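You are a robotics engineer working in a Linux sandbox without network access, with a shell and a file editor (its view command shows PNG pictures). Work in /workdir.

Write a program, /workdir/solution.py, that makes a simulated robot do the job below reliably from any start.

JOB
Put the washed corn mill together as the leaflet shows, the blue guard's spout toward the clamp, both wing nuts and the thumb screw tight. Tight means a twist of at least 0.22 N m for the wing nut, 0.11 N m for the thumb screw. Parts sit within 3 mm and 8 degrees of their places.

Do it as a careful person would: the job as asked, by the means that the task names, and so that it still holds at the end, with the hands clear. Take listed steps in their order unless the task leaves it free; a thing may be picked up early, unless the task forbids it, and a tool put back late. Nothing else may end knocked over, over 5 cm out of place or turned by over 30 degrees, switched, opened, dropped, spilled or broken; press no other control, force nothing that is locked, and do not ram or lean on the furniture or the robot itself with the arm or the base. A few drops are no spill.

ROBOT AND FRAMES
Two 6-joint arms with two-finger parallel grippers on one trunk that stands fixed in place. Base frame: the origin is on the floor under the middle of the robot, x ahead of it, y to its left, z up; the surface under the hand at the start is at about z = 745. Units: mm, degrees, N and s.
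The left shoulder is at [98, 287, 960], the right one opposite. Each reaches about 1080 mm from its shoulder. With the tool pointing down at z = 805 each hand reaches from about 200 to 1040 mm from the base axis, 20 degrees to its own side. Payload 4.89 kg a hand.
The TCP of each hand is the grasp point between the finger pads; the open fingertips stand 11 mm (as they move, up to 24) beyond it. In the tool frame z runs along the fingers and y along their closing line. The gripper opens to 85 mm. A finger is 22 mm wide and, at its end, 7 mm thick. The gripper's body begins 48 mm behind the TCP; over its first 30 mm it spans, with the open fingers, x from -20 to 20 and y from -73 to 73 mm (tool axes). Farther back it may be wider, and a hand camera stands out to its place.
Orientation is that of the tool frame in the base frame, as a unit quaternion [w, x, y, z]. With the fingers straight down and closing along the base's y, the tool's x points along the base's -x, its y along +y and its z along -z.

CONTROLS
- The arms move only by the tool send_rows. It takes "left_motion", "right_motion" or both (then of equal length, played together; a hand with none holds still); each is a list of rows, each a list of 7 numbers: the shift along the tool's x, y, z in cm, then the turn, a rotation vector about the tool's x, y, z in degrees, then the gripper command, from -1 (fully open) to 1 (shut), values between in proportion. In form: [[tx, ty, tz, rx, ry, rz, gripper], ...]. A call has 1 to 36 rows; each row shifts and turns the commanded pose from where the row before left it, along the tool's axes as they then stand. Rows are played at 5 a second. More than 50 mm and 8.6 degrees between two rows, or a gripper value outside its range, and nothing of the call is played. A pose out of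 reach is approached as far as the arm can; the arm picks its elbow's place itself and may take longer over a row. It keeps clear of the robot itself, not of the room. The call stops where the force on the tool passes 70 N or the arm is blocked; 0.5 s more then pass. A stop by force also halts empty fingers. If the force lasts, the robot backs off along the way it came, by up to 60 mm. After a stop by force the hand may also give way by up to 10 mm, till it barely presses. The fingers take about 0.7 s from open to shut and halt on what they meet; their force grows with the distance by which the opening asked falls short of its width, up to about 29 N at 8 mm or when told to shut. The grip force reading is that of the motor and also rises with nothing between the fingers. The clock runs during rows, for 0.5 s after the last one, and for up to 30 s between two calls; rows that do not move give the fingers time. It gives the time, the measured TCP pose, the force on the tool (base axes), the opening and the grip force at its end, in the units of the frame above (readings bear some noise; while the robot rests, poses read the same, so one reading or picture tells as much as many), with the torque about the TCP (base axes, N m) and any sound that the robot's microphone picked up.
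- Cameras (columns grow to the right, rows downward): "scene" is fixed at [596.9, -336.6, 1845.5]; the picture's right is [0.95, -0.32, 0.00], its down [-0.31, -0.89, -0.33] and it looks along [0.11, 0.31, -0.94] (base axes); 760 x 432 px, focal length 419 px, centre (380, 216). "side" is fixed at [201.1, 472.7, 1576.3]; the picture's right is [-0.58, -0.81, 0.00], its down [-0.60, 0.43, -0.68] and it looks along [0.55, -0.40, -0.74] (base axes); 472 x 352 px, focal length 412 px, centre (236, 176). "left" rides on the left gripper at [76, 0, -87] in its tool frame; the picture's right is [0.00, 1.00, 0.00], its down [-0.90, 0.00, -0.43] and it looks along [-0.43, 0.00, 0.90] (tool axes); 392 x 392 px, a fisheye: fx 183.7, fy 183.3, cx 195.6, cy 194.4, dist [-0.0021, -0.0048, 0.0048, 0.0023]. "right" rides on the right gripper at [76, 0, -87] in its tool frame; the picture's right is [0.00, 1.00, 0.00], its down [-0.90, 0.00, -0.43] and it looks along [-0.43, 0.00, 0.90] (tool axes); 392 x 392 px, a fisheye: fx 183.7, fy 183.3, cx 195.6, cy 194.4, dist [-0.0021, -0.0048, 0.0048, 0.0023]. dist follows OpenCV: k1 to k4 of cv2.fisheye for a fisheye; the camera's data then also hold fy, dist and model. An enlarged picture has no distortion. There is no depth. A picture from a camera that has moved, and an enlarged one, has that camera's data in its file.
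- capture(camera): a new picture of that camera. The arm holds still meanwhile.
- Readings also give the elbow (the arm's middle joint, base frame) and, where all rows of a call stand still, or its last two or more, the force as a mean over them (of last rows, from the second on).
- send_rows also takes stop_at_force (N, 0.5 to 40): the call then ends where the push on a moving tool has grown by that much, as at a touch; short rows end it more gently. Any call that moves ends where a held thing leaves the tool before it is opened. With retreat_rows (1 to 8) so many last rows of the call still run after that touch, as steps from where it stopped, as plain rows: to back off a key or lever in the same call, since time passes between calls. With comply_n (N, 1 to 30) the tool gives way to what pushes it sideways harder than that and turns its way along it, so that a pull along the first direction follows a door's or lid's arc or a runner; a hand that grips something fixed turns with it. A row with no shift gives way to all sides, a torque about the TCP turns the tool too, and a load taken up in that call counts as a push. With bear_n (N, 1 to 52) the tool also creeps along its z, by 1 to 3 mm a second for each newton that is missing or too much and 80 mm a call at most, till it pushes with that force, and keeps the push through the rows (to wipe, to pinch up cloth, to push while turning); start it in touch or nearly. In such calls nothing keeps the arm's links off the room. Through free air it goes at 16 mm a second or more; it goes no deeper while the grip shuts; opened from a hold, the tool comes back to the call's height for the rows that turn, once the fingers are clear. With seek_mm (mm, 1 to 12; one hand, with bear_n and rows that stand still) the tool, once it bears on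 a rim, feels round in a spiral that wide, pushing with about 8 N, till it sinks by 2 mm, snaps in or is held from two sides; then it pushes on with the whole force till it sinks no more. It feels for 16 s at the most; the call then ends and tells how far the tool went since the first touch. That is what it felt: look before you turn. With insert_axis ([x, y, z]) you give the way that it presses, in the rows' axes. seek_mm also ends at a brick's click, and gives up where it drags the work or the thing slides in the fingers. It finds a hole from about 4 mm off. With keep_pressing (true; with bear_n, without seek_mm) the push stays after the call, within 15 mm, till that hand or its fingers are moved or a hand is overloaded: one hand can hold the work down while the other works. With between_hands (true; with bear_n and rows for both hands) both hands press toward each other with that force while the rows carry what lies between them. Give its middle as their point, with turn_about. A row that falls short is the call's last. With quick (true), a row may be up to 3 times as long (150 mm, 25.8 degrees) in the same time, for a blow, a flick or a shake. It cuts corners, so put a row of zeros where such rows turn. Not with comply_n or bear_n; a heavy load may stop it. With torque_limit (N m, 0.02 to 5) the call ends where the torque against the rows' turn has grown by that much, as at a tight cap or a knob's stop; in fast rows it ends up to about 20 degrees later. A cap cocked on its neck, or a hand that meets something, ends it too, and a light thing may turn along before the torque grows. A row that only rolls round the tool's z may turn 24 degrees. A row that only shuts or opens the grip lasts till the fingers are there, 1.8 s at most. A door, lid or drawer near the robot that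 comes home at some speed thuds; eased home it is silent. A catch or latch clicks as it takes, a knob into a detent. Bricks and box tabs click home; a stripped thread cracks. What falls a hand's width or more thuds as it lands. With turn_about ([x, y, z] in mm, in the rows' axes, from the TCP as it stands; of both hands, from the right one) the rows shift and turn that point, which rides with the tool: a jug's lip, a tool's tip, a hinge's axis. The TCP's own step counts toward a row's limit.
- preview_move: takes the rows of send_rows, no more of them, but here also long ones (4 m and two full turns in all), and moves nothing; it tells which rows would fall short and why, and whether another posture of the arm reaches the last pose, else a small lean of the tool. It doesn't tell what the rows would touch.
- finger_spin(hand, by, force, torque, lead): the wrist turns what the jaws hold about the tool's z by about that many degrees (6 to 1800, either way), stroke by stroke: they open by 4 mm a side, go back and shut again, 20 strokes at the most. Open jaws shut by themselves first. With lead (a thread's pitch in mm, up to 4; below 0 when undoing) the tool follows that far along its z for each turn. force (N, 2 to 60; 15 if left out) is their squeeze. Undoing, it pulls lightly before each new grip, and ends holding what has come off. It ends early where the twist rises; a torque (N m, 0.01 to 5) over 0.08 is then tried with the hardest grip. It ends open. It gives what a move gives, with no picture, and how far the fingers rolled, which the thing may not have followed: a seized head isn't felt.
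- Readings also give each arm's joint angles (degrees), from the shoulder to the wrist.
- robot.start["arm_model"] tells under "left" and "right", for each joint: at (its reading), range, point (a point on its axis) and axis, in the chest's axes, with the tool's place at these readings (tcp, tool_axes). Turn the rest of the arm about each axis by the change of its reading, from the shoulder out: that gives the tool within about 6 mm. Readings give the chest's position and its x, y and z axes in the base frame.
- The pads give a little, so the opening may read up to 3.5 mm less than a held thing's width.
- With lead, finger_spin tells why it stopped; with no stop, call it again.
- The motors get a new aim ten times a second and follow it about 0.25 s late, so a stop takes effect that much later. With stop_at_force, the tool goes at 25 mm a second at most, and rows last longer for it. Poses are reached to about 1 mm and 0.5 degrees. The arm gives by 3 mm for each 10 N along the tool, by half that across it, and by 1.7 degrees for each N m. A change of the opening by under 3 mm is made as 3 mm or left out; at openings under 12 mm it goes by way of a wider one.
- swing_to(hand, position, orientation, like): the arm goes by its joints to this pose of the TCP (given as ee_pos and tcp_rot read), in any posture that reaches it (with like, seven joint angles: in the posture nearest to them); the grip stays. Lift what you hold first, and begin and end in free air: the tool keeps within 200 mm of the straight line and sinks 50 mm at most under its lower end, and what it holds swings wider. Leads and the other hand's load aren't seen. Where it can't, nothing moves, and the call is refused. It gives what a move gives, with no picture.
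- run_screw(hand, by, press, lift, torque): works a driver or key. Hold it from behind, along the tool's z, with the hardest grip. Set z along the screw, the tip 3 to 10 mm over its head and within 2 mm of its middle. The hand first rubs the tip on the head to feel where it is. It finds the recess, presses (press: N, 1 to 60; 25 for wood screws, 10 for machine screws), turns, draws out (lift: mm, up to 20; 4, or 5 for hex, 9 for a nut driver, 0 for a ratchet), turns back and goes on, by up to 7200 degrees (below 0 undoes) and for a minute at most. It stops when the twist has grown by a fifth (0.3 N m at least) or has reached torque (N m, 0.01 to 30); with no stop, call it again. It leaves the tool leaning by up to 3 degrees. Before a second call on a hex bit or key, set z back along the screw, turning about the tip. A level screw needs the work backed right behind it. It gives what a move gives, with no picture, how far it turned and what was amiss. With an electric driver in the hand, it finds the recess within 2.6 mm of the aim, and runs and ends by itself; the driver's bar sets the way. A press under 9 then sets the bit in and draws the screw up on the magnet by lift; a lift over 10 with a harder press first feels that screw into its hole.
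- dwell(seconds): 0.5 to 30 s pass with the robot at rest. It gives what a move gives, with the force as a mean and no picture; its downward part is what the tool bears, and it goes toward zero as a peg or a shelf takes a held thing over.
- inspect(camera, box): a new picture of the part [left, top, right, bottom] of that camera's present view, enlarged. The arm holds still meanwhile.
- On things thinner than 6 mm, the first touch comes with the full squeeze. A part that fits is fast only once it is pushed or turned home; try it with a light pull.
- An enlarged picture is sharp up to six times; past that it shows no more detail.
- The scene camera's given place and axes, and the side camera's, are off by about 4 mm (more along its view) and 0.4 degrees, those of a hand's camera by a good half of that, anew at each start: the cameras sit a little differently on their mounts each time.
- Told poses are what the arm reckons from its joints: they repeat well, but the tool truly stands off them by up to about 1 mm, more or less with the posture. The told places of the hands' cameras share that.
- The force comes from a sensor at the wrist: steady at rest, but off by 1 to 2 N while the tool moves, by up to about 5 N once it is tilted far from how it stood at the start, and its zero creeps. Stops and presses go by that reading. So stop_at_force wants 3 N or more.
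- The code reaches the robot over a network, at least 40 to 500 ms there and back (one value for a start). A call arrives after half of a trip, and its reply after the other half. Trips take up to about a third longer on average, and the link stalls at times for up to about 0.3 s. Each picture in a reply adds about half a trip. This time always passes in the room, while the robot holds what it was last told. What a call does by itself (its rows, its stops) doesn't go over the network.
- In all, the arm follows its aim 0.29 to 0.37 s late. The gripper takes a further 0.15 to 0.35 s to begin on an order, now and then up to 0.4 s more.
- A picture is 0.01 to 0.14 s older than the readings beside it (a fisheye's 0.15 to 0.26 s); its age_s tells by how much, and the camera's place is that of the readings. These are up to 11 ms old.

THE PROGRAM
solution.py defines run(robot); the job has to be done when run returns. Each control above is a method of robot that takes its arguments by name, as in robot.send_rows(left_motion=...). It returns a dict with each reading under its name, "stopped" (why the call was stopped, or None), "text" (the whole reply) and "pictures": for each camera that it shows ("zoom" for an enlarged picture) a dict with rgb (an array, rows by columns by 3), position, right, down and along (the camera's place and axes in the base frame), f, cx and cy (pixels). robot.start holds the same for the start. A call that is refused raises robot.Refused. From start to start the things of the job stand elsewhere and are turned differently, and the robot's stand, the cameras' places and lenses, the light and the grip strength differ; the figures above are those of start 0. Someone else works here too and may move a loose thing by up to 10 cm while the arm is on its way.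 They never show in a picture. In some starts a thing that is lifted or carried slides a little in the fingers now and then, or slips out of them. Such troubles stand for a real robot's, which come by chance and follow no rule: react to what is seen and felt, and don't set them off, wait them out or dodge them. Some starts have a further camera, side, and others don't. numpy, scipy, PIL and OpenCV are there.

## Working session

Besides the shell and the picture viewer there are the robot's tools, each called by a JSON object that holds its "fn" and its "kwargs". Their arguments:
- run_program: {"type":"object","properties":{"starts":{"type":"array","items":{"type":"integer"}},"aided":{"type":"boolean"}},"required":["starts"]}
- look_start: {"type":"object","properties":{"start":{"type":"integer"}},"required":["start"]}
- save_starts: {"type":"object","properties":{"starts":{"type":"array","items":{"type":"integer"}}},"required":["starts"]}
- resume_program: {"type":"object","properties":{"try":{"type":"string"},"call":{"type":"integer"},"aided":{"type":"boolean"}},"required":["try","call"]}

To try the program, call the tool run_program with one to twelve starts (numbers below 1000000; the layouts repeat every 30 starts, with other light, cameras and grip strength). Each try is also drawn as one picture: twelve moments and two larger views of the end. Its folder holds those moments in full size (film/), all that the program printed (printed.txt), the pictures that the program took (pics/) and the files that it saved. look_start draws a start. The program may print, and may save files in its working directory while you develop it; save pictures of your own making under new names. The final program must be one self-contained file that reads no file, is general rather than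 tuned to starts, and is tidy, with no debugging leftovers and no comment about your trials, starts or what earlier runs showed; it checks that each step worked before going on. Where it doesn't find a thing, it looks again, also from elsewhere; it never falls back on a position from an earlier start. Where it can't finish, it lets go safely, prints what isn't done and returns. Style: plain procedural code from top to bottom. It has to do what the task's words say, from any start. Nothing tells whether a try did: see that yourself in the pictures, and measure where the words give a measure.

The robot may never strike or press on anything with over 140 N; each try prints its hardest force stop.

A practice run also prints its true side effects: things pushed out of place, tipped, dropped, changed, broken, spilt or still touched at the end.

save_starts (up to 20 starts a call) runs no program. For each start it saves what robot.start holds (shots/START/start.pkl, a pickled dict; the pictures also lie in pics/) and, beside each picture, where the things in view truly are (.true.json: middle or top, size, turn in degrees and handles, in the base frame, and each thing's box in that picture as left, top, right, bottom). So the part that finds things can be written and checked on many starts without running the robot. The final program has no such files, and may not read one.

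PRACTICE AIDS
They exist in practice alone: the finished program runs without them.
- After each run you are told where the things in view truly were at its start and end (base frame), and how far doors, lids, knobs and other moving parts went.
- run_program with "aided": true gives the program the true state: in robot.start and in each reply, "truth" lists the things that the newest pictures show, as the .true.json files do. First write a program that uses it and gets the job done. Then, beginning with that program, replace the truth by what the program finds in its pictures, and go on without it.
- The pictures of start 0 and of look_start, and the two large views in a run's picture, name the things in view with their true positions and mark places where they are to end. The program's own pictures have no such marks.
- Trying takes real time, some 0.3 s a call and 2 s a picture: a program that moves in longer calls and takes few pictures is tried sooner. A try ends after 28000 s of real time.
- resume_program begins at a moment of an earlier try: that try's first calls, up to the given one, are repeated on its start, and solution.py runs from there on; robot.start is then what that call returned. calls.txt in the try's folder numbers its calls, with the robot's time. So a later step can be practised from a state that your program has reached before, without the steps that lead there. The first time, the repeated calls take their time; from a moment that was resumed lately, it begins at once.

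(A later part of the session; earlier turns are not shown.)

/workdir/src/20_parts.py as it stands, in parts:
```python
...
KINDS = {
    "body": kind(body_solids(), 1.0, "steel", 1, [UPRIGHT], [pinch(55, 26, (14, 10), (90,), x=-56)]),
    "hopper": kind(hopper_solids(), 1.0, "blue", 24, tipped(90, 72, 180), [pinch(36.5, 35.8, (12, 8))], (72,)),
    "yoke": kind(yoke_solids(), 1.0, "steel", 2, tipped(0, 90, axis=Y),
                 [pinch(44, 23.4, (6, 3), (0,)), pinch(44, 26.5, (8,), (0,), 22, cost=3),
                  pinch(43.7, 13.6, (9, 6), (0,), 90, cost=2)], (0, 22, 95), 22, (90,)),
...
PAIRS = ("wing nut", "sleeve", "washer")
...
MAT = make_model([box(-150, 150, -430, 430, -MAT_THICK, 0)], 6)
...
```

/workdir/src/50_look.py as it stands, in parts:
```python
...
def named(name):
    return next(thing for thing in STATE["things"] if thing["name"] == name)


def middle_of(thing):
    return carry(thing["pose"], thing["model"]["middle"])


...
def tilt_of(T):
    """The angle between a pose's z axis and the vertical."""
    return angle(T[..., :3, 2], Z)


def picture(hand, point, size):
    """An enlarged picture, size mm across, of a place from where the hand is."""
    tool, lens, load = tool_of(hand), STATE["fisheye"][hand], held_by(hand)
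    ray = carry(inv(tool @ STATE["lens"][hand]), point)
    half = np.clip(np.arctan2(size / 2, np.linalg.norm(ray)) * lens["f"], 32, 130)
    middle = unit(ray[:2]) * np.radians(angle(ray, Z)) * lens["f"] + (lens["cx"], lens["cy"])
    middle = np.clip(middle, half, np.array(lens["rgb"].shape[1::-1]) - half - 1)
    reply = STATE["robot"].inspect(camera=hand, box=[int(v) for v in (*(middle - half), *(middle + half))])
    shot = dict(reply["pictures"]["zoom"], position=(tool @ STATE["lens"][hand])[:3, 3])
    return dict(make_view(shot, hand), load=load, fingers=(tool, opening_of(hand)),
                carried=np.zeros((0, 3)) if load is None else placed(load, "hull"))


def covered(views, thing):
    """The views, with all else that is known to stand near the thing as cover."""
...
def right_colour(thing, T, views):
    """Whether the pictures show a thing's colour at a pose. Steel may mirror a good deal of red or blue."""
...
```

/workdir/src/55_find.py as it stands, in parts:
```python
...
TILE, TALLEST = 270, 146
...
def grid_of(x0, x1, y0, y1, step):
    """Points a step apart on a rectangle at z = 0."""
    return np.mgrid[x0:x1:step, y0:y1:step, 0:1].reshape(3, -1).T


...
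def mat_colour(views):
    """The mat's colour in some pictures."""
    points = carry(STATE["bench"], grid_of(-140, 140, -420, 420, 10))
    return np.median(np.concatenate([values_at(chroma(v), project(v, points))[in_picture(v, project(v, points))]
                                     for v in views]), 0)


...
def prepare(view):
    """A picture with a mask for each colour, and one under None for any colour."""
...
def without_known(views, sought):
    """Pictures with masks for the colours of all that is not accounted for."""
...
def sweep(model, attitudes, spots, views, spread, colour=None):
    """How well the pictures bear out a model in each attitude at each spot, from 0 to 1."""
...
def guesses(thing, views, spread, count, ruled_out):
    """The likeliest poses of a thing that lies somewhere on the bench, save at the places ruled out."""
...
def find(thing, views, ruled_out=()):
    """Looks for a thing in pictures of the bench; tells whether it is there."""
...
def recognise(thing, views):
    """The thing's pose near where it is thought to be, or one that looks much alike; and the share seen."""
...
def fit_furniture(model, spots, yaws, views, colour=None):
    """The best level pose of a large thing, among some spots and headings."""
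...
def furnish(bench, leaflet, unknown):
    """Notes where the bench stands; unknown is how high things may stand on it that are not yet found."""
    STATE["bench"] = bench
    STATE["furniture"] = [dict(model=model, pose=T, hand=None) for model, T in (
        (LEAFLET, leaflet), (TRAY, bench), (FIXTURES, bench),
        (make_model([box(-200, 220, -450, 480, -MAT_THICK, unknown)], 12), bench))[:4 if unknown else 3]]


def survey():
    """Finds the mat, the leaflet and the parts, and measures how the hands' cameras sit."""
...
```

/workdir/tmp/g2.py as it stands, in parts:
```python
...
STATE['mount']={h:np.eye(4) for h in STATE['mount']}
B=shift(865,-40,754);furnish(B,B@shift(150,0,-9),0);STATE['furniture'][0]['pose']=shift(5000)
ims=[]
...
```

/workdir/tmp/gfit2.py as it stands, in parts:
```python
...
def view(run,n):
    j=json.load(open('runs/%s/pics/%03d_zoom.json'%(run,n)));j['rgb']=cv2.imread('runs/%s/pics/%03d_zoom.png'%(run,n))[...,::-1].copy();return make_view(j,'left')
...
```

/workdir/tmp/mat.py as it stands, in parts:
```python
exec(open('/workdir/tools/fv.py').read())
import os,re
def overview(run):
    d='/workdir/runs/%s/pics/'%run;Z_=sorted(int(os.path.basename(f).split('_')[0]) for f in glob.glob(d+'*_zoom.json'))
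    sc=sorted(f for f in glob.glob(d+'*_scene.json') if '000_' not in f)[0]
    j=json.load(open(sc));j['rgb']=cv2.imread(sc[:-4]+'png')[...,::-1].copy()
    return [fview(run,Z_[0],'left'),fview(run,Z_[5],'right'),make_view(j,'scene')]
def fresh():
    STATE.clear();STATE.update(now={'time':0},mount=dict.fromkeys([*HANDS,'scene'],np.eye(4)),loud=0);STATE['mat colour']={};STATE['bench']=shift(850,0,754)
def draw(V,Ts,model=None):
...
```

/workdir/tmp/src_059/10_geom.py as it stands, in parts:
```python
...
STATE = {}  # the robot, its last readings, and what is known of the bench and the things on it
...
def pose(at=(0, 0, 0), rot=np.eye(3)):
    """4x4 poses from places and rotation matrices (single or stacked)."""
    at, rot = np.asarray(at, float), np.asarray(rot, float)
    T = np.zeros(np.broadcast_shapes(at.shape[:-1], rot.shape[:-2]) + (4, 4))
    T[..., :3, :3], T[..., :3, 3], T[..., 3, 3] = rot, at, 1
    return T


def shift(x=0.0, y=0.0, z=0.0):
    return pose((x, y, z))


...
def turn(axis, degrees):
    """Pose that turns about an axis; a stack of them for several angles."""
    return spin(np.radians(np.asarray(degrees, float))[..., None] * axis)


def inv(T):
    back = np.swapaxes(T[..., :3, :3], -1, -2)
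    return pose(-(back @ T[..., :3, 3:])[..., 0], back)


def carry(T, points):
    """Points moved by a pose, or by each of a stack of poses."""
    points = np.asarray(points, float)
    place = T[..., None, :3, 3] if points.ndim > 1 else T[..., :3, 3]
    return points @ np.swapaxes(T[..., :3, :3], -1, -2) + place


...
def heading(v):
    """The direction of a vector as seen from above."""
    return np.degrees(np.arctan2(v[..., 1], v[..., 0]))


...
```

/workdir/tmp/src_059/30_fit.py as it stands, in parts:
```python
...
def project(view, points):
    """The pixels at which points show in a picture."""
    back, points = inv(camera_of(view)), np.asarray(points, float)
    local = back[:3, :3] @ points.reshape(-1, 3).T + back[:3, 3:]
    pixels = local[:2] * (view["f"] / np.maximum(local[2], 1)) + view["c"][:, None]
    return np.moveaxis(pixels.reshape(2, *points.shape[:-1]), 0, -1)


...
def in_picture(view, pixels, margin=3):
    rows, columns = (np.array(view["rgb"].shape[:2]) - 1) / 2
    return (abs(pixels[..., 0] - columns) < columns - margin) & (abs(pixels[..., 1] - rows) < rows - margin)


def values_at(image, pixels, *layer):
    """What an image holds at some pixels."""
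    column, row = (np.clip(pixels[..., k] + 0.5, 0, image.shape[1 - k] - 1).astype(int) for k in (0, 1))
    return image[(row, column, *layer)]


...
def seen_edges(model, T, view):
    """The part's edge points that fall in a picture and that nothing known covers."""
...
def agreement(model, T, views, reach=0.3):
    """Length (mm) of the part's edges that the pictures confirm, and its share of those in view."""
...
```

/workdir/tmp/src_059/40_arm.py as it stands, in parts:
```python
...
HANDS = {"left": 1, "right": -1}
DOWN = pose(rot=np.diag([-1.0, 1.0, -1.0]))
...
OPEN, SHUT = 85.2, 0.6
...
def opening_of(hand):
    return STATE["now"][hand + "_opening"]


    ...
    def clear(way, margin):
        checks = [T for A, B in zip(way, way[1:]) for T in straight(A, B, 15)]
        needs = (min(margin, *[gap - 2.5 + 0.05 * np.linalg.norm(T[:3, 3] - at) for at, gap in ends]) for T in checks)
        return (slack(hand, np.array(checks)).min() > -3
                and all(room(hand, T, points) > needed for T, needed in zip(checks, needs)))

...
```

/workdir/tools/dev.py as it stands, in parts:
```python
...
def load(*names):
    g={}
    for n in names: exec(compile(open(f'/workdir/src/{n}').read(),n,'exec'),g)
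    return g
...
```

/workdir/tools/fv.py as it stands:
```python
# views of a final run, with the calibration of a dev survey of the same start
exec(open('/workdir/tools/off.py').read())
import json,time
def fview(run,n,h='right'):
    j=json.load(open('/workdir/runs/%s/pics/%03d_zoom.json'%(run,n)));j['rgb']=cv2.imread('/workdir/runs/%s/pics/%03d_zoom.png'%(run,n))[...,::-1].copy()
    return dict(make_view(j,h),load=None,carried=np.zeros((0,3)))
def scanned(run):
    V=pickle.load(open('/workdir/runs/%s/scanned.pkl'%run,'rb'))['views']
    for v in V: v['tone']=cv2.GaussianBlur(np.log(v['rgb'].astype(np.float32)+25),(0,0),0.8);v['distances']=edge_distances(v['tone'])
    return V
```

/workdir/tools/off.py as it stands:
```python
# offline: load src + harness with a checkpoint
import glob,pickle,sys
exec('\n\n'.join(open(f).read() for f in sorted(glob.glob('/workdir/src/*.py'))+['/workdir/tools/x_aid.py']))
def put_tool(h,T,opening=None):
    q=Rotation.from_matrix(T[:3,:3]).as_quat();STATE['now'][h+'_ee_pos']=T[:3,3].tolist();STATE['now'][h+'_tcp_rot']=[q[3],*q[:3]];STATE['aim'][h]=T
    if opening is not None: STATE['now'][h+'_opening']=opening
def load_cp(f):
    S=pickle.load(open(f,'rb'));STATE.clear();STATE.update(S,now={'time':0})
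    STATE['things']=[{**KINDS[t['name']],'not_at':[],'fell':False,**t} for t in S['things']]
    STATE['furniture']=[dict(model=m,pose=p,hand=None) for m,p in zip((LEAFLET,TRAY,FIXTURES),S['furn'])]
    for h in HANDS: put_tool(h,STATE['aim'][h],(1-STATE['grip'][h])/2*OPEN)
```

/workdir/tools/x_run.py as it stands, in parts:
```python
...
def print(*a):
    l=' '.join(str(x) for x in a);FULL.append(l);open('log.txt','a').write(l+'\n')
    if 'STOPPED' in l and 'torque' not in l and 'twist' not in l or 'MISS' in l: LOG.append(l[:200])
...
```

```bash
cd /workdir && cat > tools/replay.py <<'EOF'
# replays the survey of a final run from its saved pictures
exec(open('/workdir/tools/fv.py').read())
import os,types
def setup(run):
    global SHOTS,picture,travel,park,set_fingers,rest,open_if_empty
    d='/workdir/runs/%s/pics/'%run
    SHOTS=sorted(int(os.path.basename(f).split('_')[0]) for f in glob.glob(d+'*_zoom.json'))
    S=pickle.load(open('/workdir/runs/050_start77/cp_survey.pkl','rb'))
    def js(f):
        j=json.load(open(f));j['rgb']=cv2.imread(f[:-4]+'png')[...,::-1].copy();return j
    sc=sorted(f for f in glob.glob(d+'*_scene.json') if '000_' not in f)[0]
    robot=types.SimpleNamespace(capture=lambda camera:{'pictures':{'scene':js(sc)}})
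    STATE.clear();STATE.update(S,robot=robot,now={'time':0},pads={},parked=set(),grip=dict.fromkeys(HANDS,-1.),mount=dict.fromkeys([*HANDS,'scene'],np.eye(4)),loud=0)
    STATE['mat colour']={}
    STATE['things']=[dict(kind,name=name,pose=None,hand=None,seat=None,fell=False,tried=[]) for name,kind in KINDS.items() for _ in range(2 if name in PAIRS else 1)]
    for h in HANDS: put_tool(h,STATE['aim'][h],OPEN)
    ahead=shift(850,0,754);furnish(ahead,ahead@shift(250),TALLEST)
    def picture(hand,point,size):
        n=SHOTS.pop(0);v=fview(run,n,hand);tool=v['told']@inv(STATE['lens'][hand]);put_tool(hand,tool);v['fingers']=(tool,opening_of(hand));v['n']=n;return v
    def travel(hand,T): put_tool(hand,T);return True
    def park(hand): put_tool(hand,shift(400,500*HANDS[hand],1200)@DOWN)
    def set_fingers(hand,w):
        STATE['now'][hand+'_opening']=w;v=fview(run,SHOTS[0],hand);put_tool(hand,v['told']@inv(STATE['lens'][hand]))
    rest=open_if_empty=lambda *a:None
def save(f):
    pickle.dump(dict({k:v for k,v in STATE.items() if k not in('robot','things','furniture','now','pads')},things=[{k:v for k,v in t.items() if k not in KINDS[t['name']]} for t in STATE['things']],furn=[t['pose'] for t in STATE['furniture']]),open(f,'wb'))
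EOF
cat > tmp/g3.py <<'EOF'
exec(open('/workdir/tools/replay.py').read())
setup('061_start140');KEEP={}
_t=trace
def trace(tag,*a):
    if tag=='scanned': KEEP['V']=a[0];STATE['loud']=1
    if tag=='merit' and a[0]['name']=='auger': print('merit',carry(a[1],a[0]['model']['middle']).round(),round(heading(a[1][:3,2])),round(tilt_of(a[1])),np.round(a[2:],2))
def search(t): print('SEARCH',t['name'],SHOTS[0])
survey()
for t in STATE['things']: print(t['name'],None if t['pose'] is None else (middle_of(t).round(),round(tilt_of(t['pose']))))
print(STATE['bench'][:3,3],[(f['pose'][:3,3].round(),heading(f['pose'][:3,0])) for f in STATE['furniture']],{h:STATE['mount'][h][:3,3].round(1) for h in HANDS},STATE['mat colour'])
save('/workdir/tmp/cp140.pkl');pickle.dump([(v['n'],v['camera']) for v in KEEP['V']],open('/workdir/tmp/v140.pkl','wb'))
EOF
cat > tmp/mat2.py <<'EOF'
exec(open('/workdir/tmp/mat.py').read())
runs=[r.split('/')[-1] for r in sorted(glob.glob('/workdir/runs/0[4-6]*')) if len(glob.glob(r+'/pics/*_scene.json'))>1][::-1]
t00=time.time();seen=set()
for run in runs:
    if time.time()-t00>100: break
    if int(run.split('start')[1])%30 in seen: continue
    seen.add(int(run.split('start')[1])%30)
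    fresh();V=overview(run);spots=carry(STATE["bench"], grid_of(-300, 300, -450, 450, 8));yaws=np.arange(-24, 25, 1.5)
    STATE['bench']=fit_furniture(MAT,spots,yaws,V);STATE["mat colour"] = {view["camera"]: mat_colour([view]) for view in V}
    P=[prepare(v) for v in V];out=run+' %s'%STATE['bench'][:2,3].round()
    ys=np.arange(-300,301,4.);Ts=STATE['bench']@pose(ys[:,None]*Y);G=grid_of(-140,141,-425,426,10)
    cov=np.array([np.mean([ (values_at(v['masks']['mat'],px)[in_picture(v,px)]).mean() for v in P for px in [project(v,carry(T,G))]]) for T in Ts])
    e0=sweep(MAT,[pose(rot=STATE['bench'][:3,:3])],Ts[:,:3,3],P,6,None)[0];e1=sweep(MAT,[pose(rot=STATE['bench'][:3,:3])],Ts[:,:3,3],P,6,'mat')[0]
    for nm,s in (('edge',e0),('edge+col',e1),('cover',cov),('e*c',e0*cov),('e*c3',e0*cov**3)):
        k=s.argmax();out+=' | %s %+.0f %.3f'%(nm,ys[k],s[abs(ys-ys[k])>25].max()/s[k])
    print(out,flush=True)
EOF
(./py tmp/mat2.py > tmp/rs0.txt 2>&1 &); time ./py tmp/g3.py; cat tmp/rs0.txt
```

```text
merit [986. -88. 770.] 139 90 [0.28 0.22 2.51]
merit [1020. -114.  761.] -37 111 [  0.32   0.2  -20.12]
merit [1023. -116.  761.] -42 99 [ 0.32  0.24 -7.93]
merit [984. -83. 772.] 141 73 [ 0.31  0.22 -6.98]
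merit [1014. -108.  765.] 140 74 [  0.27   0.21 -13.5 ]
merit [1000. -124.  816.] 169 16 [ 0.2   0.14 -2.66]
merit [832. 366. 762.] 90 94 [ 0.19  0.19 -6.28]
merit [1012. -110.  769.] 144 68 [  0.28   0.21 -13.79]
SEARCH auger 127
body (array([873., -72., 825.]), 0)
hopper (array([ 781., -280.,  796.]), 90)
yoke (array([1019.,  307.,  778.]), 5)
auger None
guard (array([861., 166., 765.]), 0)
hub burr (array([833., 260., 764.]), 0)
ring burr (array([833., 350., 759.]), 0)
thumb screw (array([ 950., -367.,  763.]), 104)
wing nut (array([911., 335., 764.]), 0)
wing nut (array([911., 250., 764.]), 0)
cup (array([740., -75., 759.]), 0)
sleeve (array([719., 365., 768.]), 0)
sleeve (array([833., 417., 753.]), 90)
thrust ring (array([ 930., -299.,  757.]), 0)
spring (array([ 813., -376.,  759.]), 24)
washer (array([754., 230., 767.]), 0)
washer (array([753., 170., 767.]), 0)
[865.13 -40.31 753.16] [(array([1049.,  -42.,  753.]), np.float64(0.9577320663486497)), (array([865., -40., 753.]), np.float64(0.286777118216469)), (array([865., -40., 753.]), np.float64(0.286777118216469))] {'left': array([ 1.7, -1.5,  1.8]), 'right': array([ 3.2, -0.9, -2. ])} {'left': array([ 0.35, -0.  ], dtype=float32), 'right': array([ 0.36, -0.02], dtype=float32)}
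061_start140 [868. -36.] | edge -8 0.946 | edge+col -8 0.970 | cover -4 0.968 | e*c -8 0.911 | e*c3 -8 0.852
061_start139 [815. -40.] | edge +0 0.921 | edge+col +0 0.890 | cover +0 0.974 | e*c +0 0.890 | e*c3 +0 0.844
061_start138 [814. -80.] | edge +0 0.958 | edge+col -4 0.910 | cover +0 0.966 | e*c +0 0.899 | e*c3 +0 0.829
061_start137 [814. -91.] | edge -96 0.999 | edge+col -100 0.969 | cover -96 0.985 | e*c -96 0.912 | e*c3 -96 0.883
061_start133 [ 817. -193.] | edge -4 0.956 | edge+col -8 0.939 | cover -4 0.973 | e*c -4 0.904 | e*c3 -4 0.850
061_start132 [816. -88.] | edge +0 0.922 | edge+col +0 0.977 | cover -4 0.973 | e*c +0 0.892 | e*c3 +0 0.838
059_start136 [812. -39.] | edge -4 0.971 | edge+col +0 0.947 | cover +0 0.969 | e*c -4 0.916 | e*c3 +0 0.858
059_start135 [819. -37.] | edge +0 0.940 | edge+col +0 0.995 | cover +0 0.964 | e*c +0 0.903 | e*c3 +0 0.835
059_start134 [817. -80.] | edge +0 0.926 | edge+col +0 0.928 | cover -4 0.976 | e*c +0 0.881 | e*c3 +0 0.837
059_start131 [ 818. -192.] | edge +4 0.952 | edge+col -8 0.913 | cover +0 0.983 | e*c +4 0.905 | e*c3 +4 0.885
058_start130 [810. -40.] | edge +0 0.911 | edge+col +0 0.879 | cover +0 0.968 | e*c +0 0.820 | e*c3 +0 0.769
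058_start129 [920. -26.] | edge -4 0.932 | edge+col -4 0.959 | cover +0 0.967 | e*c -4 0.893 | e*c3 +0 0.819
058_start128 [818.  13.] | edge +0 0.929 | edge+col +0 0.870 | cover +0 0.972 | e*c +0 0.880 | e*c3 +0 0.814
058_start127 [821.   5.] | edge +4 0.930 | edge+col -4 0.898 | cover +0 0.969 | e*c +4 0.883 | e*c3 +0 0.820
058_start126 [862. -89.] | edge +0 0.956 | edge+col +0 0.959 | cover -4 0.972 | e*c +0 0.885 | e*c3 +0 0.837
058_start125 [814. -89.] | edge +0 0.894 | edge+col +0 0.884 | cover +0 0.965 | e*c +0 0.851 | e*c3 +0 0.792
056_start124 [868. -89.] | edge +0 0.961 | edge+col +0 0.969 | cover +0 0.968 | e*c +0 0.874 | e*c3 +0 0.813
051_start90 [815. -41.] | edge +4 0.937 | edge+col +0 0.927 | cover +0 0.972 | e*c +4 0.888 | e*c3 +0 0.826
050_start88 [819.   9.] | edge +0 0.909 | edge+col -4 0.899 | cover -4 0.973 | e*c +0 0.856 | e*c3 +0 0.803
050_start62 [814. -93.] | edge +0 0.912 | edge+col +0 0.917 | cover +0 0.969 | e*c +0 0.849 | e*c3 +0 0.777
048_start56 [ 817. -183.] | edge +0 0.970 | edge+col +0 0.972 | cover -8 0.978 | e*c +0 0.940 | e*c3 +0 0.905
048_start54 [ 869. -136.] | edge +0 0.925 | edge+col +0 0.895 | cover -4 0.974 | e*c +0 0.871 | e*c3 +0 0.827
048_start53 [870. -31.] | edge +0 0.938 | edge+col +0 0.914 | cover +0 0.973 | e*c +0 0.854 | e*c3 +0 0.801
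048_start51 [ 817. -142.] | edge -8 0.942 | edge+col -8 0.906 | cover +0 0.975 | e*c -8 0.919 | e*c3 +0 0.860
047_start29 [816.  11.] | edge +0 0.903 | edge+col +0 0.904 | cover +0 0.962 | e*c +0 0.869 | e*c3 +0 0.805
047_start27 [814. -36.] | edge +0 0.887 | edge+col +0 0.923 | cover +0 0.966 | e*c +0 0.856 | e*c3 +0 0.799
047_start25 [ 811. -127.] | edge +0 0.927 | edge+col +0 0.992 | cover +232 0.994 | e*c +0 0.903 | e*c3 +0 0.942
real	2m43.103s
user	2m39.486s
sys	0m0.476s
```

```bash
cd /workdir && cat > tmp/g2.py <<'EOF'
exec(open('/workdir/tools/fv.py').read())
load_cp('tmp/cp140.pkl');t=named('auger');B0=named('body')['pose']
B1=pose((796,4,754))@turn(Z,136)@pose(-named('body')['model']['middle']*[1,1,0])
def trace(tag,*a):
    if tag in('merit','option') and a[0]['name']=='auger': print('  ',tag,carry(a[1],a[0]['model']['middle']).round(),round(heading(a[1][:3,2])),round(tilt_of(a[1])),round(heading(a[1][2,:3])),np.round(a[2:],2))
ims=[]
for a,b,c,d,B in ((234,236,238,240,B0),(327,329,331,333,B1),(396,398,400,402,B1)):
    named('body')['pose']=B
    V=[fview('061_start140',a),fview('061_start140',b)]
    V=without_known(V,t);ok=find(t,V);print('FOUND',ok,ok and middle_of(t))
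    if not ok: continue
    W=[fview('061_start140',c),fview('061_start140',d)];T,s=recognise(t,W);print('REC',carry(T,t['model']['middle']),s,right_colour(t,T,W))
    for v in covered(W,t):
        im=v['rgb'][...,::-1].copy();im=cv2.resize(im,None,fx=460/len(im),fy=460/len(im))
        for p in project(v,carry(T,t['model']['at'][seen_edges(t['model'],T,v)]))*460/len(v['rgb']): cv2.circle(im,tuple(int(x) for x in p),0,(0,255,0),-1)
        ims.append(im)
    t['pose']=None
cv2.imwrite('/workdir/tmp/a.png',np.hstack(ims[-4:]))
EOF
./py tmp/g2.py; sed -n 60,95p src/20_parts.py; grep -n "def tipped" -A5 src/20_parts.py
```

```text
   merit [994. -90. 767.] 145 59 -56 [  0.37   0.29 -24.15]
   merit [995. -90. 766.] 142 77 54 [ 0.28  0.24 -9.83]
   merit [983. -87. 774.] 150 62 44 [  0.35   0.27 -14.91]
   merit [994. -91. 774.] -27 109 -45 [ 0.3   0.21 -4.69]
   merit [ 980. -102.  813.] -136 23 42 [ 0.25  0.16 -4.14]
   merit [981. -84. 774.] 141 83 50 [0.3  0.21 1.88]
FOUND True [993.78 -89.58 767.41]
   option [998. -93. 767.] 154 56 -49 [287.59   0.22]
   option [995. -94. 771.] 156 59 -117 [279.15   0.21]
   option [993. -89. 767.] 152 63 -174 [297.84   0.22]
   option [996. -93. 770.] 155 58 135 [299.06   0.22]
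   option [998. -93. 766.] 156 57 64 [268.73   0.2 ]
   option [999. -92. 763.] 155 59 8 [324.69   0.24]
REC [998.73 -92.03 763.09] 0.24279778444299707 True
   merit [995. -90. 772.] 148 68 61 [  0.38   0.31 -11.37]
   merit [994. -91. 774.] 145 75 46 [ 0.37  0.28 -3.38]
   merit [1000.  -93.  770.] -29 119 -169 [  0.36   0.24 -19.32]
FOUND True [995.25 -89.94 771.85]
   option [1000.  -92.  769.] 144 71 58 [297.82   0.23]
   option [998. -91. 770.] 144 71 3 [301.85   0.23]
   option [999. -91. 771.] 142 69 -65 [256.04   0.2 ]
   option [998. -90. 770.] 147 67 -121 [267.1    0.21]
   option [997. -91. 770.] 149 73 -164 [283.7    0.21]
   option [996. -89. 769.] 149 73 119 [259.79   0.19]
REC [997.8  -91.32 769.73] 0.2305166076263964 True
   merit [994. -92. 775.] 145 73 50 [ 0.42  0.28 -3.65]
   merit [995. -86. 768.] 141 77 -72 [ 0.36  0.25 -7.84]
   merit [997. -92. 769.] 154 62 -59 [  0.42   0.29 -20.22]
   merit [1001.  -89.  762.] -25 117 -40 [  0.33   0.24 -24.57]
FOUND True [997.01 -91.95 769.12]
   option [997. -90. 766.] 159 61 -53 [259.72   0.22]
   option [997. -88. 767.] 155 61 -126 [277.96   0.23]
   option [997. -89. 766.] 157 61 -178 [237.48   0.2 ]
   option [997. -89. 767.] 157 64 116 [261.99   0.21]
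   option [997. -88. 767.] 154 61 60 [277.84   0.23]
   option [999. -89. 767.] 151 65 7 [223.24   0.18]
REC [997.  -87.6 767. ] 0.22897189274926838 True

def pinch(z, width, depths, headings=ANY_WAY, slope=0, x=0, cost=0):
    """A place to pinch a part: the width there, how far the tips may reach past it, and the closing line."""
    return (x, 0, z), width, depths, headings, slope, cost


def kind(solids, step, colour, fold, lies, pinches, rests=(0,), rights=0, hinges=ANY_WAY, two_sided=False, mistakes=()):
    """A kind of part.

    fold: how many turns about z fit alike (24 for a round part). lies: the attitudes in which it may be found.
    rests: the tilts at which it may be set down, tipped about lines with the headings hinges; it falls upright
    from as far as rights. mistakes: turns that hardly change its looks."""
    return dict(model=make_model(solids, step), colour=colour, fold=fold, lies=lies, pinches=pinches,
                rests=rests, rights=rights, hinges=hinges, two_sided=two_sided, mistakes=mistakes)


def tipped(*degrees, axis=X):
    """Attitudes of a part that is tipped by these angles."""
    return list(turn(axis, degrees))


KINDS = {
    "body": kind(body_solids(), 1.0, "steel", 1, [UPRIGHT], [pinch(55, 26, (14, 10), (90,), x=-56)]),
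    "hopper": kind(hopper_solids(), 1.0, "blue", 24, tipped(90, 72, 180), [pinch(36.5, 35.8, (12, 8))], (72,)),
    "yoke": kind(yoke_solids(), 1.0, "steel", 2, tipped(0, 90, axis=Y),
                 [pinch(44, 23.4, (6, 3), (0,)), pinch(44, 26.5, (8,), (0,), 22, cost=3),
                  pinch(43.7, 13.6, (9, 6), (0,), 90, cost=2)], (0, 22, 95), 22, (90,)),
    "auger": kind(auger_solids(), 0.8, "steel", 24, [UPRIGHT, *ALONG_X @ turn(Z, np.arange(3) * 120)],
                  [pinch(100, 11.4, (9, 6, 4), (0, 90)), pinch(100, 13.5, (9, 6, 4), (-12, 12, 78, 102), cost=0.4),
                   pinch(100, 14.5, (6, 4), (-22, 22, 68, 112), cost=1), pinch(100, 15, (9, 6), (45, 135), cost=4),
                   pinch(55, 29.6, (7, 4), cost=2)], (90,),
                  mistakes=tipped(60, 120, 180, 240, 300, axis=Z)),
    "guard": kind([rod(30.35, 0, 21.6, bore=28.3), box(-51.9, -30.5, -11.75, 11.75, 0.8, 18.5)], 0.6, "blue", 1,
                  [UPRIGHT, ON_EDGE @ turn(Z, 22)],
                  [pinch(11, 60.7, (7, 4), (60, 75, 90, 105, 120)), pinch(10, 23.5, (6, 3), (90,), x=-42, cost=2),
                   pinch(10.8, 21.6, (8,), (-22, 22), 90, x=26, cost=4)],
76:def tipped(*degrees, axis=X):
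77-    """Attitudes of a part that is tipped by these angles."""
78-    return list(turn(axis, degrees))
79-
80-
81-KINDS = {
```

```bash
cd /workdir && cat > tmp/g4.py <<'EOF'
exec(open('/workdir/tools/fv.py').read())
load_cp('tmp/cp140.pkl');t=named('auger');m=t['model']
named('body')['pose']=pose((796,4,754))@turn(Z,136)@pose(-named('body')['model']['middle']*[1,1,0])
ims=[]
W=[fview('061_start140',331),fview('061_start140',333)];V=without_known([fview('061_start140',327),fview('061_start140',329)],t)
for hd in (139,):
  for roll in range(0,360,60):
    t['pose']=pose((1001,-94,769))@turn(Z,hd)@turn(Y,90)@turn(Z,roll)@pose(-m['middle']);T,s=recognise(t,W)
    print(roll,carry(T,m['middle']).round(),round(heading(T[:3,2])),round(tilt_of(T)),round(heading(T[2,:3])),'%.2f'%s,'sweep',sweep(m,[T],np.zeros((1,3)),V,1.8,'steel').round(2),sweep(m,[T],np.zeros((1,3)),V,m['radius']/14,'steel').round(2),agreement(m,T,V))
for v in V+without_known(W,t):
    im=v['rgb'].copy();im[v['masks']['steel']]=(0,255,255);im[~v['masks'][None]]//=2;im=im[...,::-1].copy()
    for p in project(v,carry(T,m['at'][seen_edges(m,T,v)])): cv2.circle(im,tuple(int(x) for x in p),0,(0,0,255),-1)
    ims.append(cv2.resize(im,(392,392)))
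cv2.imwrite('/workdir/tmp/a.png',np.hstack(ims))
print(m['radius'],m['middle'])
for T in guesses(t,V,m['radius']/14,12,()): print('guess',carry(T,m['middle']).round(),round(heading(T[:3,2])),round(tilt_of(T)),round(heading(T[2,:3])),sweep(m,[T],np.zeros((1,3)),V,m['radius']/14,'steel').round(2))
EOF
./py tmp/g4.py
```

```text
0 [1002.  -94.  769.] 136 89 68 0.47 sweep [[0.35]] [[0.54]] (np.float64(413.82153630822626), np.float64(0.25765935464499046))
60 [1002.  -94.  769.] 136 89 68 0.47 sweep [[0.35]] [[0.54]] (np.float64(413.82153630822626), np.float64(0.25765935464499046))
120 [1002.  -94.  769.] 136 89 68 0.47 sweep [[0.35]] [[0.54]] (np.float64(413.82153630822626), np.float64(0.2576593546449904))
180 [1002.  -94.  769.] 136 89 68 0.47 sweep [[0.35]] [[0.54]] (np.float64(413.82153630822626), np.float64(0.25765935464499046))
240 [1002.  -94.  769.] 136 89 68 0.47 sweep [[0.35]] [[0.54]] (np.float64(413.82153630822626), np.float64(0.25765935464499046))
300 [1002.  -94.  769.] 136 89 68 0.47 sweep [[0.35]] [[0.54]] (np.float64(413.82153630822626), np.float64(0.25765935464499046))
67.18066895590111 [-0.01  0.02 67.  ]
guess [988. -83. 768.] 146 77 52 [[0.55]]
guess [988. -83. 766.] 130 80 49 [[0.47]]
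guess [988. -76. 762.] -34 103 -52 [[0.37]]
```

View /workdir/tmp/a.png

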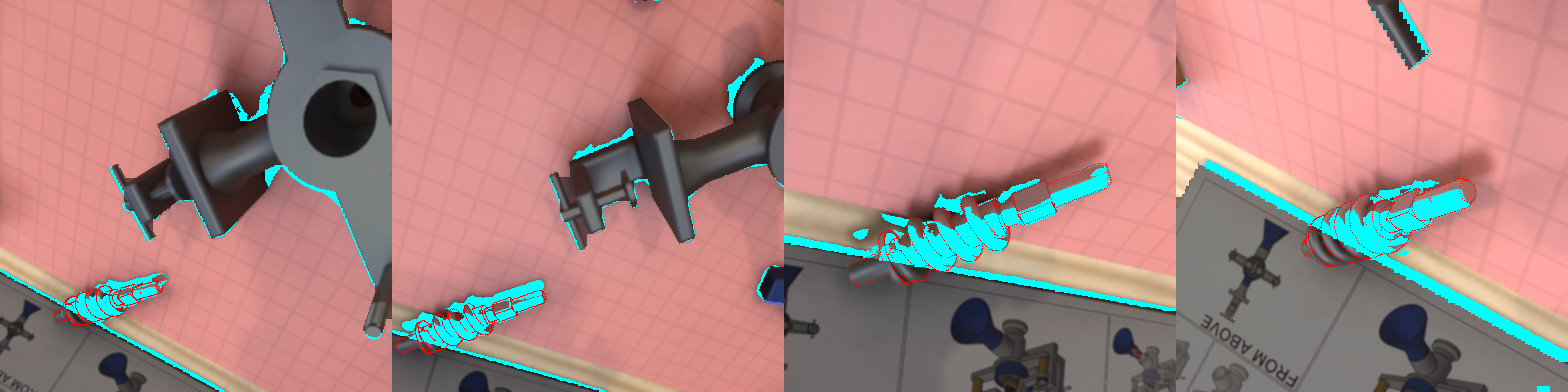

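```bash
cd /workdir && cat > tmp/g5.py <<'EOF'
exec(open('/workdir/tools/fv.py').read())
load_cp('tmp/cp140.pkl');t=named('auger');B0=named('body')['pose']
B1=pose((796,4,754))@turn(Z,136)@pose(-named('body')['model']['middle']*[1,1,0])
def trace(tag,*a):
    if tag in('merit',) and a[0]['name']=='auger': print('  ',tag,carry(a[1],a[0]['model']['middle']).round(),round(heading(a[1][:3,2])),round(tilt_of(a[1])),round(heading(a[1][2,:3])),np.round(a[2:],2))
for c,d,B in ((238,240,B0),(331,333,B1),(400,402,B1)):
    named('body')['pose']=B;t['pose']=None;t0=time.time()
    W=[fview('061_start140',c),fview('061_start140',d)];ok=find(t,without_known(W,t));print('FOUND',ok,ok and middle_of(t),time.time()-t0)
    if not ok: continue
    T,s=recognise(t,W);print('REC',carry(T,t['model']['middle']),tilt_of(T),s,right_colour(t,T,W),time.time()-t0)
import os
print([ (f.split('/')[1],pickle.load(open(f,'rb'))['furn'][0][:3,3].round().tolist(),pickle.load(open(f,'rb'))['bench'][:3,3].round().tolist()) for f in sorted(glob.glob('runs/05*/cp_survey.pkl'))[:14]])
EOF
./py tmp/g5.py; grep -n "def auger_solids" -A14 src/20_parts.py
```

```text
   merit [994. -90. 767.] 146 74 -79 [  0.33   0.25 -11.06]
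   merit [989. -82. 762.] 139 85 38 [ 0.32  0.27 -8.59]
   merit [997. -94. 769.] 157 54 54 [  0.39   0.28 -27.29]
   merit [ 999. -100.  771.] 176 55 177 [  0.38   0.22 -24.22]
   merit [ 973. -103.  815.] -142 24 40 [ 0.27  0.22 -1.68]
FOUND False False 3.408276319503784
   merit [996. -88. 770.] 152 63 54 [  0.42   0.27 -18.27]
   merit [952. -58. 782.] 141 84 -172 [0.17 0.12 9.68]
   merit [994. -87. 771.] 138 83 168 [ 0.45  0.35 -0.8 ]
FOUND True [994.5  -87.37 770.91] 1.1218106746673584
REC [999.99 -91.66 769.2 ] 88.39652793038144 0.4127479858567527 True 2.4472062587738037
   merit [999. -92. 768.] 146 76 -174 [ 0.42  0.29 -8.2 ]
   merit [959. -62. 779.] 142 82 -168 [0.21 0.15 5.66]
   merit [995. -87. 769.] 137 86 171 [ 0.41  0.32 -0.98]
FOUND True [994.95 -86.71 768.75] 1.0182292461395264
REC [999.79 -91.54 768.98] 89.34323986603765 0.419182521693602 True 2.3792130947113037
[('050_start62', [1026.0, -38.0, 751.0], [814.0, -90.0, 754.0]), ('050_start67', [993.0, -7.0, 750.0], [815.0, 10.0, 754.0]), ('050_start75', [1013.0, 9.0, 749.0], [815.0, -40.0, 754.0]), ('050_start77', [1028.0, -205.0, 757.0], [816.0, -190.0, 754.0]), ('050_start79', [998.0, -119.0, 750.0], [815.0, -40.0, 754.0]), ('050_start88', [998.0, 2.0, 756.0], [816.0, 9.0, 754.0]), ('051_start100', [1009.0, -29.0, 750.0], [814.0, -40.0, 754.0]), ('051_start103', [998.0, -192.0, 751.0], [815.0, -190.0, 754.0]), ('051_start108', [1039.0, -57.0, 750.0], [818.0, -77.0, 754.0]), ('051_start90', [1048.0, -38.0, 758.0], [815.0, -39.0, 754.0]), ('051_start94', [1052.0, -19.0, 751.0], [865.0, -89.0, 754.0]), ('051_start95', [1022.0, -144.0, 750.0], [815.0, -89.0, 754.0]), ('056_start101', [1013.0, -175.0, 751.0], [815.0, -191.0, 754.0]), ('056_start104', [1009.0, -133.0, 754.0], [818.0, -79.0, 753.0])]
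25:def auger_solids():
26-    return [lathe([(0, 0), (4.9, 0), (5.9, 2), (5.9, 24.7), (13.9, 24.7), (13.9, 27.7), (9, 27.7),
27-                   (9, 82.8), (6, 83.8), (6, 91.4), (5.7, 91.4, 4), (5.7, 107.3, 4), (5.5, 107.3),
28-                   (5.5, 131), (4, 134), (0, 134)]),
29-            coil(11.2, 3.6, 29.7, 81.3, 3.61)]
30-
31-
32-def ring_burr_solids():
33-    return [lathe([(19.5, 0, 6), (27, 0), (27, 8.4), (19.5, 8.4, 6)]),
34-            *[box(23, 27, -0.75, 0.75, 7, 8.9, turn(Z, a)) for a in range(0, 360, 10)]]
35-
36-
37-def yoke_solids():
38-    under, over = [(67, 0), (28.5, 0), (20.4, 35.9), (10, 38.4)], [(67, 7.1), (35.4, 7.1), (25.4, 45.7), (10, 48.9)]
39-    bar = [[(a, -7.6, b), (a, 7.6, b), (c, 7.6, d), (c, -7.6, d)] for (a, b), (c, d) in zip(under, over)]
```

```bash
cd /workdir && cat src/68_body.py; grep -n "confirm(\|locate(\|search(\|recognise(" src/*.py
```

```text
# ---------------------------------------------------------------- standing the body where it can be worked on

HOPPER_ROOM = skin_of([box(60, 190, -50, 50, 10, 220)], 20)


def reach_over(hand, points):
    """Joint slack of a hand that points straight down at points."""
    return slack(hand, pose(points) @ turn(Z, heading(points - shoulder(hand))) @ DOWN)


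def least_gap(tree, poses, points):
    """For each pose, how near (up to 100) the points come to those of the tree."""
    return tree.query(carry(poses, points), distance_upper_bound=100)[0].min(-1).clip(0, 100)


def workable(poses, spare):
    """Which poses of the body let the hands turn its nuts and screw, and leave room for the hopper."""
    feet = carry(inv(STATE["bench"]) @ poses, [(0, 0, 0), (-86, 30, 0), (-86, -30, 0), (-135, 0, 0)])
    good = np.all(np.abs(feet[..., :2]) < MAT_HALF - [[22], [-2], [-2], [-4]] - spare / 2, (1, 2))
    for hand, spots in (("left", [(0, y, z) for y in STUDS for z in (140, 200)]),
                        ("right", [(0, 0, 240), (110, 0, 70)])):
        good &= reach_over(hand, carry(poses, spots)).min(1) > spare
    fixed = KDTree(obstacles(STATE["things"]))
    good[good] = least_gap(fixed, poses[good], HOPPER_ROOM) > 14 + spare / 2
    return good


def whole_mill():
    """The body with all that is fitted to it, as one thing."""
    body, fitted = named("body"), [thing for thing in STATE["things"] if thing["seat"] is not None]
    clouds = {key: np.concatenate([body["model"][key], *[carry(t["seat"], t["model"][key]) for t in fitted]])
              for key in ("hull", "rough")}
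    return dict(body, pieces=[body, *fitted], model=dict(body["model"], **clouds))


def place_mill(T):
    """Notes a new pose of the body on the mat, and of all that is fitted to it."""
    T = named("body")["pose"] = shift(z=STATE["bench"][2, 3] - T[2, 3]) @ T
    for thing in STATE["things"]:
        if thing["seat"] is not None:
            thing["pose"] = T @ thing["seat"]


def locate_mill():
    """Measures anew where the mill stands."""
    body = named("body")
    locate(body, nearer_hand(middle_of(body)))
    place_mill(body["pose"])


def plan_mill(mill, parts, apart):
    """A short, low and clear way to a workable pose that far apart from the points parts: the plan, and the height."""
    x, y, yaw = np.mgrid[-120:61:15, -200:201:20, 0:360:15].reshape(3, -1)
    goals = STATE["bench"] @ pose(np.c_[x, y, 0 * x]) @ turn(Z, yaw)
    goals = goals[workable(goals, 14)]
    others, points = KDTree(obstacles(pieces_of(mill))), thin(mill["model"]["rough"], 12)
    beside = least_gap(KDTree(parts * [1, 1, 0]), shift(z=-STATE["bench"][2, 3]) @ goals, thin(points * [1, 1, 0], 12))
    marks = [(0, 0, 0), (-140, 0, 0)]
    far = np.linalg.norm(carry(goals, marks) - carry(mill["pose"], marks), axis=-1).sum(1)
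    gaps = least_gap(others, goals, points)
    off_middle = carry(inv(STATE["bench"]), goals[:, :3, 3])[:, 0]
    costs = far / 200 + 30 / (gaps + 1) + 90 / (beside + 5) + (off_middle / 120) ** 2
    order = np.argsort(costs)
    order = order[(gaps[order] > 12) & (beside[order] >= apart)]
    needed = min(least_gap(others, mill["pose"], points) - 2, 12)
    for height in (0, 25, 50, 100):
        ways = ((k, shift(z=height) @ straight(mill["pose"], goals[k], 12)) for k in order[:400])
        clear = list(islice((k for k, way in ways if least_gap(others, way, points).min() > needed), 12))
        plan = plan_move(mill, goals[clear], costs[clear], 12 * Z, slant=20) if clear else None
        if plan is not None:
            return plan, height
    return None, 0


def shift_mill(parts, apart=0):
    """Moves the mill, just off the mat, to a better place away from the points parts; tells whether there is one."""
    body = named("body")
    plan, height = plan_mill(whole_mill(), parts, apart)
    trace("plan", body, plan)
    if plan is not None:
        hand = plan["hand"]
        if pick(body, plan, (height + 10) * Z):
            goal = plan["goal"] @ inv(body["grip"])
            if glide(hand, shift(z=height + 10) @ goal, 20) and body["hand"]:
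                glide(hand, goal, 8)
            let_go(hand, plan["wide_there"])
        place_mill(body["pose"])
        locate_mill()
    return plan is not None


def stand_mill(spare):
    """Shifts the mill if it stands out of reach or with its socket blocked."""
    body = named("body")
    for _ in range(5):
        if workable(body["pose"][None], spare)[0] or not shift_mill(obstacles([body, *STATE["furniture"]])):
            return


def make_room(thing):
    """Frees a thing that can't be pinched where it lies: the mill is drawn away, or the thing is pushed."""
    own = placed(thing, "rough")
    gap = cdist(own[:, :2], placed(whole_mill(), "rough")[:, :2]).min()
    if caught(thing) or gap < 40 and own[:, 2].min() < STATE["bench"][2, 3] + 8 and shift_mill(own, gap + 15):
        return
    nudge(thing)
    if gap < 40:
        locate_mill()
src/55_find.py:174:def recognise(thing, views):
src/55_find.py:189:def confirm(thing, needed, hand=None, facing=None):
src/55_find.py:192:    T, share = recognise(thing, views)
src/55_find.py:200:def search(thing):
src/55_find.py:211:                if confirm(thing, needed):
src/55_find.py:218:def locate(thing, hand, facing=None):
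src/55_find.py:220:    if not (confirm(thing, 0.47, hand, facing) or search(thing) or confirm(thing, SEEN)):
src/55_find.py:263:    if not (find(body, views) or search(body)):
src/55_find.py:276:            search(thing)
src/65_move.py:220:    if thing["pose"] is None and not search(thing):
src/65_move.py:226:            locate(thing, hand, None if first is None else thing["pose"] @ first["hold"])
src/68_body.py:47:    locate(body, nearer_hand(middle_of(body)))
src/70_steps.py:94:        search(thing)
```

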